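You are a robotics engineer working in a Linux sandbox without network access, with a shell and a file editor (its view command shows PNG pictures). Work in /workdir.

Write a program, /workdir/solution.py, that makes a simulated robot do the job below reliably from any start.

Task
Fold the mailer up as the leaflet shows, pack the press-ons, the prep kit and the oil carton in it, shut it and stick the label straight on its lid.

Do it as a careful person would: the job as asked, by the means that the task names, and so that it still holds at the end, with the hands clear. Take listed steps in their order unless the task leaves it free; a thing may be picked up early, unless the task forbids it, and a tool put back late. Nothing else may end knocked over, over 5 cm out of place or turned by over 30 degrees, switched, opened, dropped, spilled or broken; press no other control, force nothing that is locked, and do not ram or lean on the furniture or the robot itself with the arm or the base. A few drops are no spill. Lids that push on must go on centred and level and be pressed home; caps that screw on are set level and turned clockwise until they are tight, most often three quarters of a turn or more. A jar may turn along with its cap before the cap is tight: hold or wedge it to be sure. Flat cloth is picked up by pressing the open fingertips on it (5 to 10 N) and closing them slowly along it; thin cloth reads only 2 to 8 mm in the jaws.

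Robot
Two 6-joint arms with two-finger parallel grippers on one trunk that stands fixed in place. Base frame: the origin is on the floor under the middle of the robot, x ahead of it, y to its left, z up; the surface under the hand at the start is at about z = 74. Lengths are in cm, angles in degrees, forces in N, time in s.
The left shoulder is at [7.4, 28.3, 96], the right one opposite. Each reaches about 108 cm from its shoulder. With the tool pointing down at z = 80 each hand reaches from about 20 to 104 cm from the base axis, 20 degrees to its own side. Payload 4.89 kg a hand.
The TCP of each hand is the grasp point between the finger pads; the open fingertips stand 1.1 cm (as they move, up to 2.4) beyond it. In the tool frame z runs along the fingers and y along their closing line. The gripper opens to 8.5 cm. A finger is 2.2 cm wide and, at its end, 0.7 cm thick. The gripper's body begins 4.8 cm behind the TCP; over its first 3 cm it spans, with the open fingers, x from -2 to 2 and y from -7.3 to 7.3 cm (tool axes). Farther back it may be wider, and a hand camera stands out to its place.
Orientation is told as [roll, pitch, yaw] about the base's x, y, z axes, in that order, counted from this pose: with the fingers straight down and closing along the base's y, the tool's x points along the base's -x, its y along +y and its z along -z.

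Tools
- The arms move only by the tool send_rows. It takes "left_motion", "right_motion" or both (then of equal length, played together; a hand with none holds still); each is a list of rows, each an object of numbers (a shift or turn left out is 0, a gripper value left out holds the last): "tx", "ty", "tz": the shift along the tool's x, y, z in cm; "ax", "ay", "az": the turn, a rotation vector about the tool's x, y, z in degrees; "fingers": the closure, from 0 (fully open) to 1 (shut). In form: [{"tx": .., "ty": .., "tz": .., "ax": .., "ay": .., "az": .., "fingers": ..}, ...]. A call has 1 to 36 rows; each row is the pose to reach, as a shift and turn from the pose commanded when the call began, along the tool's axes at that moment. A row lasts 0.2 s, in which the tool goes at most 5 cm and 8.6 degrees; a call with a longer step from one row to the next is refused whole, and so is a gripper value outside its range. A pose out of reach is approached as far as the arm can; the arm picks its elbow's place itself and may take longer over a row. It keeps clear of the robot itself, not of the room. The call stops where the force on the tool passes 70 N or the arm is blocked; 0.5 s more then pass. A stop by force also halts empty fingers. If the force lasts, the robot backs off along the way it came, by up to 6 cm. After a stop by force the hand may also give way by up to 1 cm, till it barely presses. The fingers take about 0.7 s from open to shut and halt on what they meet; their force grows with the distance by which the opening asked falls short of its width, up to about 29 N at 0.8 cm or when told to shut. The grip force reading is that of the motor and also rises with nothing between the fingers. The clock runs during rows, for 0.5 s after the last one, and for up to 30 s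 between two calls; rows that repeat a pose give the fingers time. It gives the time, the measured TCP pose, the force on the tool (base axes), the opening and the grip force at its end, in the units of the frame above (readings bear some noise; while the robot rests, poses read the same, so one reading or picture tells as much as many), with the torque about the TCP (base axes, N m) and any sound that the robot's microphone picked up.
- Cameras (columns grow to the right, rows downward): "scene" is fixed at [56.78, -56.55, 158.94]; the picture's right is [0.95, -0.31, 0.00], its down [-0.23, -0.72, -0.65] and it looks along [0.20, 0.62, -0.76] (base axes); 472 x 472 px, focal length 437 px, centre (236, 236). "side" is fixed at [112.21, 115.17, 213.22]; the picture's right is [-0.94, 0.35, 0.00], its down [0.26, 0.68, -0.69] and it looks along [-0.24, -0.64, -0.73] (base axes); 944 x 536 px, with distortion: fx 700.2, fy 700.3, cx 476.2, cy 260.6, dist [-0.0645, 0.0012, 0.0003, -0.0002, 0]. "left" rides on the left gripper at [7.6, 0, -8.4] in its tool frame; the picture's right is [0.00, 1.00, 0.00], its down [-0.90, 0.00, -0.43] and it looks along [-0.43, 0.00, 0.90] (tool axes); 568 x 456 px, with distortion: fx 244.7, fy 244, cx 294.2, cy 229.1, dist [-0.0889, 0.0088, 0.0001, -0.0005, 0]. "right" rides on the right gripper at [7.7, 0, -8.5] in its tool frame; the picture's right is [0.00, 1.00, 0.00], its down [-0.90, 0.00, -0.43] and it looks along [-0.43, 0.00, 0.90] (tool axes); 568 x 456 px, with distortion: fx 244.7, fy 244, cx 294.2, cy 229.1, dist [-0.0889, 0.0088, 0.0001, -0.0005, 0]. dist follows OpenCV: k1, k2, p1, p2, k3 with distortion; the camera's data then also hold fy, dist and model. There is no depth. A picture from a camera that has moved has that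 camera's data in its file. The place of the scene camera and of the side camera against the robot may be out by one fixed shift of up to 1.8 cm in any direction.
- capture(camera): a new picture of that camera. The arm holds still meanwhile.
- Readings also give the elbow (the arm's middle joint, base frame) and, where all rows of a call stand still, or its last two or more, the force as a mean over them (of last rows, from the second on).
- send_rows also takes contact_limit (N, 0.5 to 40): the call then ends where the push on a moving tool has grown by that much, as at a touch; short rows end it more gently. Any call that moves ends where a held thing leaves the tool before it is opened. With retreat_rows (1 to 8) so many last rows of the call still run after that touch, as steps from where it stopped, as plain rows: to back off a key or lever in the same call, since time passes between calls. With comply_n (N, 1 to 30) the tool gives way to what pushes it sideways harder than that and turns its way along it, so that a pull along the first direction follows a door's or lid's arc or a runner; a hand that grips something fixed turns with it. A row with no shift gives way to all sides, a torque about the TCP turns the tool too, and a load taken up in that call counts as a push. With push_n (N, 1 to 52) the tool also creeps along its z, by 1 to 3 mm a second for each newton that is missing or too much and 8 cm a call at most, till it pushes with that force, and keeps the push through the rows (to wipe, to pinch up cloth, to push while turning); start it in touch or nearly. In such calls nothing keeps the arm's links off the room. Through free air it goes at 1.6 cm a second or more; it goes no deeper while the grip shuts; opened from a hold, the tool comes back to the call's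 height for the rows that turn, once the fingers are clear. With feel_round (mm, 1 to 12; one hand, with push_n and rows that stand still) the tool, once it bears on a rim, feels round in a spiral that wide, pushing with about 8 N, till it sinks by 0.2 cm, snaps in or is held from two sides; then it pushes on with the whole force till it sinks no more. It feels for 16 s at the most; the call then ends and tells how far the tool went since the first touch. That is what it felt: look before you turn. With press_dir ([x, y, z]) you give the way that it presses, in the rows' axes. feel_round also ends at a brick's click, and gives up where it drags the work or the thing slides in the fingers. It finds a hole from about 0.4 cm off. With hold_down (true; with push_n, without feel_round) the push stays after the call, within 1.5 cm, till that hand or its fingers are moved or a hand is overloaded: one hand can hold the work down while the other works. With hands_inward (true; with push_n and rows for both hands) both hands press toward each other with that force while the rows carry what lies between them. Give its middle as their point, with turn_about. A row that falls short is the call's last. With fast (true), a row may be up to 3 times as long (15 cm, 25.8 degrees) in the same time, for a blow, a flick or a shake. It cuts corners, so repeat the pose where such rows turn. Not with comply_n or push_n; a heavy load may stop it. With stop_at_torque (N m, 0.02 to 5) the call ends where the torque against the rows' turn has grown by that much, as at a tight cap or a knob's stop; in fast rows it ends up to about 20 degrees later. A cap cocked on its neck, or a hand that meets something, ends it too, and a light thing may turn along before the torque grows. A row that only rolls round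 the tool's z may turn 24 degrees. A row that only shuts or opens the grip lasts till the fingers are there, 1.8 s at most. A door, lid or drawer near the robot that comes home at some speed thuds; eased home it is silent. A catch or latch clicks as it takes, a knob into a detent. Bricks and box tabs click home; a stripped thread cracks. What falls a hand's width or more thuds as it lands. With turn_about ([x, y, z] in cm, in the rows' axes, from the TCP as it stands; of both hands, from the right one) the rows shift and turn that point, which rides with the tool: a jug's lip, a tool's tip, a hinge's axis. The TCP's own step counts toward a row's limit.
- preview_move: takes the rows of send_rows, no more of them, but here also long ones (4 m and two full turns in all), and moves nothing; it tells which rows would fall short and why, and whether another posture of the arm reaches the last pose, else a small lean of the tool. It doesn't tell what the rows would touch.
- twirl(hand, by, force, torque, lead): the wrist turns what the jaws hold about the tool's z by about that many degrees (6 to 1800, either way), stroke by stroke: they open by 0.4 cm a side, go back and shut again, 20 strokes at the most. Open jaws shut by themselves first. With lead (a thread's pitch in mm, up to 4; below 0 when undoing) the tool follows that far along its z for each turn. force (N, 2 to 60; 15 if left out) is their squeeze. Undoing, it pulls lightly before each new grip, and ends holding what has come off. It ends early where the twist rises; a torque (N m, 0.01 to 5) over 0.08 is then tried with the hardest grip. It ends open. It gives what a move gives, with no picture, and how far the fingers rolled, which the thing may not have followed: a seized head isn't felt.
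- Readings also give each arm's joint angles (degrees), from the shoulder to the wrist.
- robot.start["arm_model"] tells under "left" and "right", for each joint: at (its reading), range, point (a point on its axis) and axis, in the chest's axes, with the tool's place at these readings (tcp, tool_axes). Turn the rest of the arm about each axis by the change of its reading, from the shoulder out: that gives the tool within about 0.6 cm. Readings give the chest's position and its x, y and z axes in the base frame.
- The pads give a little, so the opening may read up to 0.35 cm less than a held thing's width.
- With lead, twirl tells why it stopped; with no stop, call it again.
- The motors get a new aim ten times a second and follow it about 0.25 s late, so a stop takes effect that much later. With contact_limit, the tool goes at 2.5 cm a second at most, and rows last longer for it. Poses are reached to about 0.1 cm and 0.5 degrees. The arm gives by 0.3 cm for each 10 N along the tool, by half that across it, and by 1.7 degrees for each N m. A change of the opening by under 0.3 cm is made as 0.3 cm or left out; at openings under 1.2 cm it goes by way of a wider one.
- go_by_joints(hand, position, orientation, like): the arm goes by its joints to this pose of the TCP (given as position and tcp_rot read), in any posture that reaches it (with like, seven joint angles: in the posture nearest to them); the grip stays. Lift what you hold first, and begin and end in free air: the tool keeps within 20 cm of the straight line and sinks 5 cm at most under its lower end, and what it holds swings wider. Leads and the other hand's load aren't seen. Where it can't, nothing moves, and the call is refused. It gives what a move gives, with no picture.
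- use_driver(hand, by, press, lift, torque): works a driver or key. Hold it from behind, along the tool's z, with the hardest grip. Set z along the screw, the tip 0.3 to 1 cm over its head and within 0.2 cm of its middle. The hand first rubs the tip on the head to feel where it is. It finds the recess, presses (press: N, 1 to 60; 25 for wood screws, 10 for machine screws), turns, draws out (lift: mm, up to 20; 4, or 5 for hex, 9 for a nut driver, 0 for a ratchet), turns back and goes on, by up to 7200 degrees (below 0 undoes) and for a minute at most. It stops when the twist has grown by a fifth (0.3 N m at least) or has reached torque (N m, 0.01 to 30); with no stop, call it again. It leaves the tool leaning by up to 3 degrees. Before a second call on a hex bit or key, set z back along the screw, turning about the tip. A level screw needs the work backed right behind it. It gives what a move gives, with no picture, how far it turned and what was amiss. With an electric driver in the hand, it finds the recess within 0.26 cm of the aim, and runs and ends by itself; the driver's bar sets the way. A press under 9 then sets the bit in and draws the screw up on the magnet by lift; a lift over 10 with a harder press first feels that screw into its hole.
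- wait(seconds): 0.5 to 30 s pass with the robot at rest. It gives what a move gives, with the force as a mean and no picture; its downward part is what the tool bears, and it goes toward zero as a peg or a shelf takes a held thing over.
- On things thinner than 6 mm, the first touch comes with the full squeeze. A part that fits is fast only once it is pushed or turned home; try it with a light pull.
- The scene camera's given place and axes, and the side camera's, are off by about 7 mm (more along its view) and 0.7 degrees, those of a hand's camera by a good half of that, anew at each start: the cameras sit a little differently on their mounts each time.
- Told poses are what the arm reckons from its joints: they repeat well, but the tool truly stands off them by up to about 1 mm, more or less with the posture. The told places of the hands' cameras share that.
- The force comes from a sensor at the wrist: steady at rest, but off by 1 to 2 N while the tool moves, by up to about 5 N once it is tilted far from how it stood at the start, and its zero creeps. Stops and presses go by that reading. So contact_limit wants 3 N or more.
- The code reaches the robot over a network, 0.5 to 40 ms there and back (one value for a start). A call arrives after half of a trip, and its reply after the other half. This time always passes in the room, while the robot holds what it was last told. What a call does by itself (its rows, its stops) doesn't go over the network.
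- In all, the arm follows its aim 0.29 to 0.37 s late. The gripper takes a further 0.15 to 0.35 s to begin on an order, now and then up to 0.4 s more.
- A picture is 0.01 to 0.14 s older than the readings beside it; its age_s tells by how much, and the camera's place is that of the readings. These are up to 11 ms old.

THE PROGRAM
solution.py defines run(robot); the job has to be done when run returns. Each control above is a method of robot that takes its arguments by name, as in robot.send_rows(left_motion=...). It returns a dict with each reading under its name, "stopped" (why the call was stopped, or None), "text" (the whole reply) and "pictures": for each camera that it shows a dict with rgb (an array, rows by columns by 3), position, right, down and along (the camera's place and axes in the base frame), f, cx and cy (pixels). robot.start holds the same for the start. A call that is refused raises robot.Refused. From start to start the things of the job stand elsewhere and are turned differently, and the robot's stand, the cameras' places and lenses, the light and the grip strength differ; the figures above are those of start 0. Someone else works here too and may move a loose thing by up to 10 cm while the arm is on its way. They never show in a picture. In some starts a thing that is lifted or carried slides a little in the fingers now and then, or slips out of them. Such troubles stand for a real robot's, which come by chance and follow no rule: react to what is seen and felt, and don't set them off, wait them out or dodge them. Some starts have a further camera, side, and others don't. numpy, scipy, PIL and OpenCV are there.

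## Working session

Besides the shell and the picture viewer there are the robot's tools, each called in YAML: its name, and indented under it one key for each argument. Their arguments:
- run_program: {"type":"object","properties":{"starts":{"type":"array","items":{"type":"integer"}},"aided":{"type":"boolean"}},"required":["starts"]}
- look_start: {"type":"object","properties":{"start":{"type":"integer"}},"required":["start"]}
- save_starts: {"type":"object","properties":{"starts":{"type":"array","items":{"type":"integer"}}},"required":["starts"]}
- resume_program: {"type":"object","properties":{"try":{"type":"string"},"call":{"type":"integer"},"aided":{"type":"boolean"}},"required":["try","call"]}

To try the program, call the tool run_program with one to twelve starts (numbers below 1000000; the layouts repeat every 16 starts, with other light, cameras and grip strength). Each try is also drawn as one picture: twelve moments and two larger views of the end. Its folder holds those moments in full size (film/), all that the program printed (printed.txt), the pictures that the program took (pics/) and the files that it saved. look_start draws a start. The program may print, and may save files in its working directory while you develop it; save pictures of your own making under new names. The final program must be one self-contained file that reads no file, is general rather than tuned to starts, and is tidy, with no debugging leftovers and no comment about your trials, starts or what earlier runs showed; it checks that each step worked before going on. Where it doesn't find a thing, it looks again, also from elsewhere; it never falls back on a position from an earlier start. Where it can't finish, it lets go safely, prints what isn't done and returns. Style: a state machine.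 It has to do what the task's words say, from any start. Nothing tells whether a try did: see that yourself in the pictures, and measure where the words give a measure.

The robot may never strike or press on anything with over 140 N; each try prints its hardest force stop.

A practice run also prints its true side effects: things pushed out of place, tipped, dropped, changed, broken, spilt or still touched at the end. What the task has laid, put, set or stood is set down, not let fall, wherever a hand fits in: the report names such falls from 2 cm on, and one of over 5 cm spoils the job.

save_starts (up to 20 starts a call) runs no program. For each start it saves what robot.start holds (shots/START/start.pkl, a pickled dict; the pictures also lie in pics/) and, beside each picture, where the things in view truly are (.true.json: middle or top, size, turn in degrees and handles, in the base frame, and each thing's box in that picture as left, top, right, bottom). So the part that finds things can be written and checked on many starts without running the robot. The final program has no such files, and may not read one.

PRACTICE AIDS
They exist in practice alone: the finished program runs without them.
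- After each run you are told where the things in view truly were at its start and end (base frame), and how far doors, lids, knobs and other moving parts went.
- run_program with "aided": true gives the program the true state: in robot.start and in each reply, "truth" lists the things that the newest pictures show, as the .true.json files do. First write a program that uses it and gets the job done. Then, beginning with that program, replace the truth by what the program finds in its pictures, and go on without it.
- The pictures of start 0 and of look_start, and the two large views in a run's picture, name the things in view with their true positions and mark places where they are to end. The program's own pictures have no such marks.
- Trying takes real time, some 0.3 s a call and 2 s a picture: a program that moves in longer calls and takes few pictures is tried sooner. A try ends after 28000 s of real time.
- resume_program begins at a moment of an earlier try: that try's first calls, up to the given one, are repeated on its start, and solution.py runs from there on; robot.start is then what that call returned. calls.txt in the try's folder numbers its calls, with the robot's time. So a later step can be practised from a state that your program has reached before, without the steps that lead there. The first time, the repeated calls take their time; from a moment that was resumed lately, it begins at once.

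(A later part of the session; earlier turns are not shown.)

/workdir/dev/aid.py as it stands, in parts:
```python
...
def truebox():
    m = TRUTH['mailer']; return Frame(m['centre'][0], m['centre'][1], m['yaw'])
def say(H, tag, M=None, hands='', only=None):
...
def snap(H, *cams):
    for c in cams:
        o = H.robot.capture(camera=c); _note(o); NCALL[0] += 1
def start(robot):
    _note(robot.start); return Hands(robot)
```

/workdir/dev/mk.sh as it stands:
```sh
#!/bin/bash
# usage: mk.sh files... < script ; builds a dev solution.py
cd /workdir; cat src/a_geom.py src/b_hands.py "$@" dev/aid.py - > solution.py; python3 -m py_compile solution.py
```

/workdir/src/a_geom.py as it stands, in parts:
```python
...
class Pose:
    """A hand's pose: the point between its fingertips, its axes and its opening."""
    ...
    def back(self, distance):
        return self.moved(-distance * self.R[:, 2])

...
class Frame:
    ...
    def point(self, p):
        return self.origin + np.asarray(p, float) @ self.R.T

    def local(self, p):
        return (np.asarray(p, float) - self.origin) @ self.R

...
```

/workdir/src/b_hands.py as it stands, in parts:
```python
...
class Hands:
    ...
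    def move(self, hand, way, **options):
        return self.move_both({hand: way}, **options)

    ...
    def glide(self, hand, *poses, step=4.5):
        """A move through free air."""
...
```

resume_program:
  try: "014_start6"
  call: 17
  aided: true

```text
start 6: the program ran to its end; ended at 288 s after 89 calls; force stops 0; side effects: order box front is still touched; picture: runs/019_start6/film.png
truly, at the start (base frame, cm): mailer middle [60.0, -4.8, 74.1], turned -90.0 degrees; press-ons middle [89.5, 20.9, 74.8], turned -73.0 degrees; mailer inside top [60.4, -4.8, 74.3], turned -90.0 degrees; prep kit middle [70.0, 26.8, 74.8], turned -135.0 degrees; oil carton middle [57.3, 30.6, 74.9], turned 19.0 degrees; label middle [70.9, -39.2, 81.5], turned -85.0 degrees; mailer right back ear middle [69.1, -16.4, 74.1], turned to 0.0 degrees (shut 90.0, open 0.0); label feeder middle [73.7, -39.0, 77.7], turned -85.0 degrees; mailer right inner wall middle [60.0, -24.5, 74.1], turned to 0.0 degrees (shut 90.0, open 0.0); mailer right wall top middle [60.0, -21.0, 74.1], turned to 0.0 degrees (shut 90.0, open 0.0); mailer right outer wall middle [60.0, -17.4, 74.1], turned to -0.0 degrees (shut 90.0, open 0.0); mailer right lid wing middle [78.2, -15.4, 74.1], turned to 0.0 degrees (shut 90.0, open 0.0); mailer left inner wall middle [60.0, 14.9, 74.1], turned to 0.0 degrees (shut 90.0, open 0.0); mailer back wall middle [69.2, -4.8, 74.1], turned to -0.0 degrees (shut 90.0, open 0.0); mailer right front ear middle [51.0, -16.4, 74.1], turned to -0.0 degrees (shut 90.0, open 0.0); mailer left wall top middle [60.0, 11.4, 74.1], turned to 0.0 degrees (shut 90.0, open 0.0)
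truly, at the end (base frame, cm): mailer middle [60.4, -5.6, 74.1], turned -93.0 degrees; press-ons middle [89.5, 20.9, 74.8], turned -73.0 degrees; mailer inside top [60.8, -5.6, 74.3], turned -93.0 degrees; prep kit middle [70.0, 26.8, 74.8], turned -135.0 degrees; oil carton middle [57.3, 30.6, 74.9], turned 19.0 degrees; label middle [70.9, -39.2, 81.5], turned -85.0 degrees; mailer left front ear middle [57.5, 3.5, 77.3], turned to 91.3 degrees (shut 90.0, open 0.0); mailer right inner wall middle [59.8, -16.1, 81.3], turned to 59.8 degrees (shut 90.0, open 0.0); mailer front wall middle [54.4, -5.3, 77.4], turned to 88.9 degrees (shut 90.0, open 0.0); mailer right lid wing middle [67.2, -16.6, 86.4], turned to 0.9 degrees (shut 90.0, open 0.0); mailer right wall top middle [59.6, -19.0, 79.5], turned to 42.5 degrees (shut 90.0, open 0.0); mailer right front ear middle [56.6, -14.4, 77.3], turned to 89.4 degrees (shut 90.0, open 0.0); mailer left back ear middle [64.5, 3.3, 77.6], turned to 87.1 degrees (shut 90.0, open 0.0); mailer left outer wall middle [61.0, 7.0, 74.2], turned to 0.6 degrees (shut 90.0, open 0.0); mailer right back ear middle [63.6, -14.9, 77.6], turned to 85.9 degrees (shut 90.0, open 0.0); mailer right outer wall middle [59.8, -17.0, 76.7], turned to 50.7 degrees (shut 90.0, open 0.0)
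truly, parts that move: mailer right back ear turns from 90 (shut) to 0 (open) degrees: 0 at the start, -41.8 to 147.4 on the way, 85.9 at the end; mailer right inner wall turns from 90 (shut) to 0 (open) degrees: 0 at the start, 0 to 111.1 on the way, 59.8 at the end; mailer right wall top turns from 90 (shut) to 0 (open) degrees: 0 at the start, -1 to 77.7 on the way, 42.5 at the end; mailer right outer wall turns from 90 (shut) to 0 (open) degrees: -0 at the start, -0 to 90.4 on the way, 50.7 at the end; mailer right lid wing turns from 90 (shut) to 0 (open) degrees: 0 at the start, 0 to 1.1 on the way, 0.9 at the end; mailer left inner wall turns from 90 (shut) to 0 (open) degrees: 0 at the start, 0 to 0 on the way, 0 at the end; mailer back wall turns from 90 (shut) to 0 (open) degrees: -0 at the start, -0 to 151.6 on the way, 79.8 at the end; mailer right front ear turns from 90 (shut) to 0 (open) degrees: -0 at the start, -42.7 to 154.1 on the way, 89.4 at the end
50 lfe=91 rfe=-19
[ear done] c55 t=210 L[-18.09,2.97,6.86] F[-2.1,-0.9,-1.0] w0.00 | [60.3, -5.7, 74.2] -93 t0 | fw=89 lbe=87 lfe=91 rfe=-19
[pinched] c61 t=224 L[-4.44,-5.94,3.85] F[-1.1,-0.9,-0.9] w0.28 | [60.3, -5.7, 74.2] -93 t0 | bw=81 fw=89 lbe=87 lfe=91 rfe=-19
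[ear158] c65 t=239 R[6.07,-3.17,2.22] F[-0.1,-2.1,1.9] w0.00 | [60.3, -5.7, 74.2] -93 t0 | bw=81 fw=89 lbe=87 lfe=91 rbe=-20 rfe=154
[ear done] c67 t=242 R[18.11,-2.88,6.87] F[-1.4,-3.0,1.6] w0.00 | [60.3, -5.6, 74.1] -93 t0 | bw=81 fw=89 lbe=87 lfe=91 rfe=90
[ear158] c71 t=256 R[6.01,3.27,2.14] F[0.1,-3.6,2.2] w0.00 | [60.4, -5.5, 74.2] -93 t0 | bw=80 fw=89 lbe=87 lfe=91 rbe=147 rfe=90
[ear done] c73 t=260 R[18.09,2.92,6.84] F[-0.9,-2.8,1.9] w0.00 | [60.3, -5.6, 74.1] -93 t0 | fw=89 lbe=87 lfe=91 rbe=86
[under] c77 t=266 R[21.0,-0.51,0.96] F[-0.0,-3.0,1.1] w0.00 | [60.3, -5.6, 74.2] -93 t0 | bw=80 fw=89 lbe=87 lfe=91 rfe=90 riw=5 row=10 rwt=5
[rise60] c78 t=268 R[15.97,-0.55,9.88] F[0.6,-2.4,0.9] w0.00 | [60.4, -5.6, 74.2] -93 t0 | fw=89 lbe=87 lfe=91 rbe=86 rfe=90 riw=6 row=54 rwt=7
[rise80] c79 t=270 R[12.1,-0.54,11.58] F[0.1,-2.7,2.6] w0.00 | [60.4, -5.6, 74.1] -93 t0 | fw=89 lbe=87 lfe=91 rbe=86 rfe=90 riw=5 row=73 rwt=6
[rise90] c80 t=271 R[9.95,-0.5,11.9] F[-0.0,-3.6,2.3] w0.00 | [60.4, -5.6, 74.2] -93 t0 | fw=89 lbe=87 lfe=91 rbe=88 rfe=90 riw=5 row=83 rwt=6
[roll] c81 t=273 R[7.78,-0.47,10.66] F[1.0,-1.7,3.1] w1.52 | [60.4, -5.5, 74.1] -93 t0 | fw=89 lbe=87 lfe=91 rbe=90 rfe=90 riw=13 row=90 rwt=16
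[roll] c82 t=276 R[7.24,-0.42,8.65] F[0.1,-1.4,2.8] w4.55 | [60.4, -5.5, 74.1] -93 t0 | fw=89 lbe=87 lfe=91 rbe=92 rfe=90 riw=14 row=90 rwt=47
[roll] c83 t=277 R[7.34,-0.49,6.9] F[0.3,0.1,2.1] w5.47 | [60.4, -5.5, 74.1] -93 t0 | fw=89 lbe=87 lfe=91 rbe=93 rfe=90 riw=18 row=89 rwt=74
[roll] c84 t=280 R[7.62,-0.46,4.63] F[-0.4,0.2,1.9] w4.47 | [60.4, -5.6, 74.1] -93 t0 | fw=89 lbe=87 lfe=91 rbe=89 rfe=90 riw=48 row=88 rwt=78
[roll] c85 t=281 R[8.06,-0.52,3.2] F[-1.1,-0.7,1.6] w2.92 | [60.4, -5.6, 74.1] -93 t0 | fw=89 lbe=87 lfe=91 rbe=89 rfe=90 riw=75 row=88 rwt=76
[roll] c86 t=282 R[8.53,-0.49,3.0] F[-0.9,-0.4,-1.0] w1.85 | [60.4, -5.6, 74.2] -93 t0 | fw=89 lbe=87 lfe=91 rbe=89 rfe=90 riw=90 row=89 rwt=77
[roll] c87 t=285 R[8.98,-0.55,3.03] F[-3.4,-0.3,-0.6] w0.93 | [60.3, -5.7, 74.2] -93 t0 | fw=89 lbe=87 lfe=91 rbe=90 rfe=90 riw=111 row=90 rwt=69
[open] c88 t=287 R[9.02,-0.5,3.07] F[-1.7,-0.4,-0.7] w3.00 | [60.3, -5.6, 74.2] -93 t0 | fw=89 lbe=87 lfe=91 rbe=89 rfe=90 riw=97 row=89 rwt=68
```

```bash
cd /workdir && sed -n '9,22p' runs/019_start6/printed.txt
```

```text
[behind] c28 t=123 L[-5.93,9.13,3.68] F[-2.4,-1.6,-1.4] w0.00 | [59.9, -5.6, 74.2] -92 t0 | bw=68
[over162] c30 t=134 L[-6.01,2.09,3.3] F[-1.5,3.6,15.7] w0.00 | [59.8, -5.6, 74.1] -92 t0 | bw=152 lbe=-41 rbe=-42
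[rest] c32 t=140 L[-16.97,8.2,4.39] F[-1.9,-2.0,-0.2] w0.00 | [59.8, -5.6, 74.2] -92 t0 | lbe=-15 rbe=-20
[behind] c34 t=149 L[-6.03,-8.72,4.0] F[-2.5,-0.8,-1.6] w0.00 | [59.8, -5.6, 74.2] -92 t0 | fw=73 rbe=-20
[over162] c36 t=160 L[-5.91,-1.72,3.15] F[0.3,-2.2,13.3] w0.00 | [60.2, -5.7, 74.1] -93 t0 | fw=152 lbe=-15 lfe=-43 rbe=-20 rfe=-43
[rest] c38 t=165 L[-17.0,-8.12,4.39] F[-2.6,-0.8,-1.6] w0.00 | [60.2, -5.7, 74.2] -93 t0 | lfe=-19 rbe=-20 rfe=-19
   STOP in row 2 (right hand): the held thing left the tool; t
[back] c40 t=168 | [60.2, -5.7, 74.2] -93 t0 | lfe=-19 rbe=-20 rfe=-19
[pinched] c43 t=174 R[4.52,-5.86,3.84] F[-0.4,-1.6,1.6] w0.28 | [60.3, -5.7, 74.2] -93 t0 | bw=87 fw=89 lfe=-19 rbe=-20 rfe=-19
[ear158] c47 t=190 L[-6.07,-3.3,2.19] F[-2.7,-0.5,-0.8] w0.00 | [60.2, -5.7, 74.2] -93 t0 | bw=84 fw=89 lbe=-15 lfe=156 rfe=-19
[ear done] c49 t=192 L[-18.08,-2.93,6.82] F[-1.5,-1.1,-0.7] w0.00 | [60.3, -5.7, 74.2] -93 t0 | bw=83 fw=89 lbe=-15 lfe=91 rfe=-19
[ear158] c53 t=207 L[-5.97,3.34,2.26] F[-2.9,-2.0,-0.7] w0.00 | [60.3, -5.8, 74.2] -94 t0 | bw=82 fw=89 lbe=150 lfe=91 rfe=-19
[ear done] c55 t=210 L[-18.09,2.97,6.86] F[-2.1,-0.9,-1.0] w0.00 | [60.3, -5.7, 74.2] -93 t0 | fw=89 lbe=87 lfe=91 rfe=-19
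[pinched] c61 t=224 L[-4.44,-5.94,3.85] F[-1.1,-0.9,-0.9] w0.28 | [60.3, -5.7, 74.2] -93 t0 | bw=81 fw=89 lbe=87 lfe=91 rfe=-19
```

```bash
cd /workdir && dev/mk.sh src/c_fold.py <<'E'
def run(robot):
    H = start(robot); box = truebox(); hand = 'right'
    p = H.aim[hand]
    c = box.local(p.tip)
    def at(x, z, w): return Pose(box.point([x, c[1], z]), p.R, w)
    def sy(t):
        say(H, t, box, 'r'); x = H.state['text']
        for k in ('click', 'sound', 'heard', 'thud'):
            if k in x: print('   ', x[max(0, x.index(k) - 50):x.index(k) + 60]); break
    sy('0')
    H.move(hand, at(8.9, 2.8, 1.3), step=0.2, stay=3); sy('a')
    H.move(hand, at(9.0, 2.6, 0), step=0.1, stay=3); sy('b')
    for z in (2.2, 1.8, 1.4):
        H.move(hand, at(9.0, z, 0), step=0.1, stay=1); sy(z)
    H.move(hand, at(9.0, 2.4, 3), step=0.3, stay=3); sy('open')
    H.glide(hand, H.aim[hand].back(8)); sy('up')
    snap(H, 'right')
E
```

```text
(no output)
```

resume_program:
  try: "019_start6"
  call: 103
  aided: true

```text
start 6: the program ran to its end; ended at 295 s after 8 calls; force stops 0; side effects: order box front is still touched; picture: runs/020_start6/film.png
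truly, at the start (base frame, cm): mailer middle [60.0, -4.8, 74.1], turned -90.0 degrees; press-ons middle [89.5, 20.9, 74.8], turned -73.0 degrees; mailer inside top [60.4, -4.8, 74.3], turned -90.0 degrees; prep kit middle [70.0, 26.8, 74.8], turned -135.0 degrees; oil carton middle [57.3, 30.6, 74.9], turned 19.0 degrees; label middle [70.9, -39.2, 81.5], turned -85.0 degrees; mailer right back ear middle [69.1, -16.4, 74.1], turned to 0.0 degrees (shut 90.0, open 0.0); label feeder middle [73.7, -39.0, 77.7], turned -85.0 degrees; mailer right inner wall middle [60.0, -24.5, 74.1], turned to 0.0 degrees (shut 90.0, open 0.0); mailer right wall top middle [60.0, -21.0, 74.1], turned to 0.0 degrees (shut 90.0, open 0.0); mailer right outer wall middle [60.0, -17.4, 74.1], turned to -0.0 degrees (shut 90.0, open 0.0); mailer right lid wing middle [78.2, -15.4, 74.1], turned to 0.0 degrees (shut 90.0, open 0.0); mailer left inner wall middle [60.0, 14.9, 74.1], turned to 0.0 degrees (shut 90.0, open 0.0); mailer back wall middle [69.2, -4.8, 74.1], turned to -0.0 degrees (shut 90.0, open 0.0); mailer right front ear middle [51.0, -16.4, 74.1], turned to -0.0 degrees (shut 90.0, open 0.0); mailer left wall top middle [60.0, 11.4, 74.1], turned to 0.0 degrees (shut 90.0, open 0.0)
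truly, at the end (base frame, cm): mailer middle [60.3, -5.6, 74.2], turned -93.0 degrees; press-ons middle [89.5, 20.9, 74.8], turned -73.0 degrees; mailer inside top [60.7, -5.6, 74.3], turned -93.0 degrees; prep kit middle [70.0, 26.8, 74.8], turned -135.0 degrees; oil carton middle [57.3, 30.6, 74.9], turned 19.0 degrees; label middle [70.9, -39.2, 81.5], turned -85.0 degrees; mailer left front ear middle [57.5, 3.5, 77.3], turned to 91.3 degrees (shut 90.0, open 0.0); mailer right wall top middle [59.9, -14.6, 80.8], turned to 72.5 degrees (shut 90.0, open 0.0); mailer front wall middle [54.4, -5.3, 77.4], turned to 88.9 degrees (shut 90.0, open 0.0); mailer right lid wing middle [67.1, -16.6, 86.4], turned to 0.9 degrees (shut 90.0, open 0.0); mailer right inner wall middle [59.9, -14.2, 77.7], turned to 106.6 degrees (shut 90.0, open 0.0); mailer right outer wall middle [59.9, -14.9, 77.4], turned to 89.8 degrees (shut 90.0, open 0.0); mailer right front ear middle [56.6, -14.4, 77.3], turned to 89.6 degrees (shut 90.0, open 0.0); mailer right back ear middle [63.5, -14.8, 77.6], turned to 89.5 degrees (shut 90.0, open 0.0); mailer left back ear middle [64.5, 3.3, 77.6], turned to 87.1 degrees (shut 90.0, open 0.0); mailer left outer wall middle [61.0, 7.0, 74.2], turned to 0.6 degrees (shut 90.0, open 0.0)
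truly, parts that move: mailer right back ear turns from 90 (shut) to 0 (open) degrees: 0 at the start, -41.8 to 147.4 on the way, 89.5 at the end; mailer right inner wall turns from 90 (shut) to 0 (open) degrees: 0 at the start, 0 to 111.1 on the way, 106.6 at the end; mailer right wall top turns from 90 (shut) to 0 (open) degrees: 0 at the start, -1 to 77.7 on the way, 72.5 at the end; mailer right outer wall turns from 90 (shut) to 0 (open) degrees: -0 at the start, -0 to 90.4 on the way, 89.8 at the end; mailer right lid wing turns from 90 (shut) to 0 (open) degrees: 0 at the start, 0 to 1.1 on the way, 0.9 at the end; mailer left inner wall turns from 90 (shut) to 0 (open) degrees: 0 at the start, 0 to 0 on the way, 0 at the end; mailer back wall turns from 90 (shut) to 0 (open) degrees: -0 at the start, -0 to 151.6 on the way, 79.8 at the end; mailer right front ear turns from 90 (shut) to 0 (open) degrees: -0 at the start, -42.7 to 154.1 on the way, 89.6 at the end
[0] c0 t=282 R[8.65,-0.59,3.01] F[-0.9,-0.4,-1.0] w1.85 | [60.4, -5.6, 74.2] -93 t0 | fw=89 lbe=87 lfe=91 rbe=89 rfe=90 riw=90 row=89 rwt=77
[a] c1 t=285 R[8.82,-0.58,2.97] F[-3.4,-0.5,1.4] w1.48 | [60.4, -5.6, 74.1] -93 t0 | fw=89 lbe=87 lfe=91 rbe=90 rfe=90 riw=98 row=89 rwt=74
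[b] c2 t=287 R[8.99,-0.54,2.98] F[-0.5,-3.5,8.5] w0.93 | [60.4, -5.6, 74.1] -93 t0 | fw=89 lbe=87 lfe=91 rbe=90 rfe=90 riw=111 row=90 rwt=69
[2.2] c3 t=289 R[8.99,-0.53,2.97] F[0.5,-6.2,18.2] w0.93 | [60.4, -5.6, 74.1] -93 t0 | fw=89 lbe=87 lfe=91 rbe=90 rfe=90 riw=111 row=90 rwt=69
[1.8] c4 t=290 R[8.98,-0.46,2.73] F[1.7,-3.6,20.3] w0.93 | [60.4, -5.6, 74.1] -93 t0 | fw=89 lbe=87 lfe=91 rbe=90 rfe=90 riw=109 row=90 rwt=71
[1.4] c5 t=292 R[8.96,-0.42,2.33] F[-0.8,-2.7,21.3] w0.93 | [60.4, -5.6, 74.1] -93 t0 | fw=89 lbe=87 lfe=91 rbe=90 rfe=90 riw=107 row=90 rwt=73
[open] c6 t=294 R[9.02,-0.59,2.36] F[-0.2,-0.0,-0.6] w2.95 | [60.3, -5.6, 74.2] -93 t0 | fw=89 lbe=87 lfe=91 rbe=90 rfe=90 riw=107 row=90 rwt=72
[up] c7 t=295 R[8.98,-0.58,10.45] F[0.3,-0.2,-0.8] w2.95 | [60.3, -5.6, 74.2] -93 t0 | fw=89 lbe=87 lfe=91 rbe=90 rfe=90 riw=107 row=90 rwt=72
```

```bash
cd /workdir && cat src/a_geom.py
```

```text
"""Fold a mailer box, pack it, shut it and label it, with two arms and their cameras."""
import re

import numpy as np
import cv2
from scipy.optimize import least_squares
from scipy.spatial.transform import Rotation

# ---------------------------------------------------------------- geometry

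TABLE = 74.0
OPEN = 8.53
SIDE = {"left": 1, "right": -1}
OTHER = {"left": "right", "right": "left"}
X, Y, Z = np.eye(3)
DOWN = np.diag([-1.0, 1.0, -1.0])


def vec(*values):
    return np.array(values, float)


def unit(v):
    return np.asarray(v, float) / np.linalg.norm(v)


def sin(a):
    return np.sin(np.radians(a))


def cos(a):
    return np.cos(np.radians(a))


def wrap(a, period=360.0):
    return (a + period / 2) % period - period / 2


def rot(rotvec):
    """Rotation matrix of a rotation vector in degrees."""
    return cv2.Rodrigues(np.radians(np.asarray(rotvec, float)))[0]


def rotvec(R):
    return np.degrees(Rotation.from_matrix(R).as_rotvec())


def heading(v):
    return float(np.degrees(np.arctan2(v[1], v[0])))


def leaning(lean, towards):
    """The way the fingers point when the wrist leans by `lean` towards the heading `towards`."""
    return -vec(sin(lean) * cos(towards), sin(lean) * sin(towards), cos(lean))


def axes(along, camera):
    """Tool axes with the fingers `along` and the hand camera on the side `camera`."""
    z = unit(along)
    x = unit(camera - z * (z @ camera))
    return np.c_[x, np.cross(z, x), z]


def tip_length(width):
    """How far the fingertips stand beyond the TCP at this opening."""
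    return np.sqrt(5.75 ** 2 - (3.7 - (OPEN - width) / 2) ** 2) - 3.3


class Pose:
    """A hand's pose: the point between its fingertips, its axes and its opening."""

    def __init__(self, tip, R, width=0.0):
        self.tip, self.R, self.width = np.array(tip, float), R, float(width)

    @property
    def tcp(self):
        return self.tip - self.R[:, 2] * tip_length(self.width)

    def moved(self, shift):
        return Pose(self.tip + shift, self.R, self.width)

    def back(self, distance):
        return self.moved(-distance * self.R[:, 2])

    def opened(self, width):
        return Pose(self.tip, self.R, width)

    def turned(self, turn, about):
        Q = rot(turn)
        return Pose(about + Q @ (self.tip - about), Q @ self.R, self.width)

    def reach(self, direction):
        """How far the shut fingertips stand out from their middle in this direction."""
        return 1.1 * abs(self.R[:, 0] @ direction) + 0.75 * abs(self.R[:, 1] @ direction)


class Frame:
    """A place and a turn on the table; z counts from the table top."""

    def __init__(self, x, y, yaw):
        self.origin, self.yaw, self.R = vec(x, y, TABLE), float(yaw), rot(yaw * Z)

    def point(self, p):
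        return self.origin + np.asarray(p, float) @ self.R.T

    def local(self, p):
        return (np.asarray(p, float) - self.origin) @ self.R

    def pose(self, local):
        return Pose(self.point(local.tip), self.R @ local.R, local.width)


# ---------------------------------------------------------------- arm model

UPPER_ARM, FOREARM, WRIST_OFFSET, WRIST, TOOL = 42.5, 39.2, 13.4, 10.0, 24.2


def solve_arm(hand, pose):
    """Joint angles and the shoulder, elbow and wrist points for a pose, or None out of reach."""
    s = SIDE[hand]
    base, z = vec(6, 42 * s, 96), pose.R[:, 2]
    wrist = pose.tcp - TOOL * z - base
    radius = np.hypot(wrist[0], wrist[1])
    if radius < WRIST_OFFSET + 5:
        return None
    pan = np.arctan2(wrist[1], wrist[0]) + s * np.arcsin(WRIST_OFFSET / radius)
    ahead = vec(np.cos(pan), np.sin(pan), 0)
    across = s * vec(ahead[1], -ahead[0], 0)
    link = s * np.cross(across, z)
    if np.linalg.norm(link) < 0.2:
        return None
    link = unit(link)
    end = wrist - WRIST * link
    x, y = end @ ahead, end[2]
    bend = (x * x + y * y - UPPER_ARM ** 2 - FOREARM ** 2) / (2 * UPPER_ARM * FOREARM)
    if abs(bend) > 1:
        return None
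    q3 = np.arccos(bend)
    q2 = np.arctan2(x, y) - np.arctan2(FOREARM * np.sin(q3), UPPER_ARM + FOREARM * bend)
    q4 = q2 + q3 + np.arctan2(link[2], link @ ahead)
    q6 = -s * np.arctan2(link @ pose.R[:, 1], -link @ pose.R[:, 0])
    joints = np.degrees([-s * pan, q2, q3, q4, np.arccos(z @ across), q6])
    elbow = base + UPPER_ARM * (np.sin(q2) * ahead + np.cos(q2) * Z)
    return joints, (base, elbow, base + end - WRIST_OFFSET * across, base + end, base + wrist)


def reach_margin(hand, pose):
    """Degrees left to the nearest joint limit; negative where the pose can't be taken."""
    arm = solve_arm(hand, pose)
    if arm is None:
        return -90.0
    q = arm[0]
    return min(q[2] - 12, 155 - q[2], q[3] + 60, 265 - q[3], q[4] - 15, 165 - q[4], 172 - abs(q[5]))


def spheres(hand, pose):
    """Rows of x, y, z, radius that cover a hand and its arm."""
    finger = pose.width / 2
    tool = vec([0, finger + 0.3, 0.6, 1.2], [0, -finger - 0.3, 0.6, 1.2], [0, finger + 1.2, -2.4, 1.8],
               [0, -finger - 1.2, -2.4, 1.8], [0, 4.6, -6.5, 2.3], [0, -4.6, -6.5, 2.3], [0, 0, -7, 3.0],
               [0, 0, -11, 4.2], [-4.2, 0, -9.7, 2.4], [8.4, 0, -9.4, 2.3], [5.3, 0, -11, 1.5], [0, 0, -17, 4.4])
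    tool[:, :3] = pose.tcp + tool[:, :3] @ pose.R.T
    arm = solve_arm(hand, pose)
    if arm is None:
        return tool
    _, elbow, first, second, third = arm[1]
    links = [elbow + u * (first - elbow) for u in np.linspace(0, 1, 7)] + [second, third]
    return np.vstack([tool, np.c_[links, np.full(len(links), 6.0)]])


def gap(a, b):
    """The least distance between two sets of spheres."""
    if not len(a) or not len(b):
        return np.inf
    return float((np.linalg.norm(a[:, None, :3] - b[None, :, :3], axis=2) - a[:, None, 3] - b[None, :, 3]).min())


def blend(a, b, u):
    return Pose(a.tip + u * (b.tip - a.tip), a.R @ rot(u * rotvec(a.R.T @ b.R)), a.width + u * (b.width - a.width))


def sweep(hand, a, b):
    """Poses along the straight line from a to b, rolling the way round that the wrist's range allows."""
    za, zb = a.R[:, 2], b.R[:, 2]
    cross = np.cross(za, zb)
    swing = np.degrees(np.arctan2(np.linalg.norm(cross), za @ zb)) * cross / max(np.linalg.norm(cross), 1e-9)
    short = rotvec((rot(swing) @ a.R).T @ b.R)[2]
    ways = []
    for roll in (short, short - 360 * np.sign(short)):
        n = 1 + int(max(np.linalg.norm(b.tip - a.tip) / 4.2, np.hypot(np.linalg.norm(swing), roll) / 7.8))
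        way = [Pose(a.tip + u * (b.tip - a.tip), rot(u * swing) @ a.R @ rot(u * roll * Z),
                    a.width + u * (b.width - a.width)) for u in np.arange(1, n + 1) / n]
        rolls = [arm[0][5] for arm in (solve_arm(hand, p) for p in [a] + way) if arm]
        if len(rolls) < 2 or np.abs(np.diff(rolls)).max() < 180:
            return way
        ways.append(way)
    return ways[0]
```

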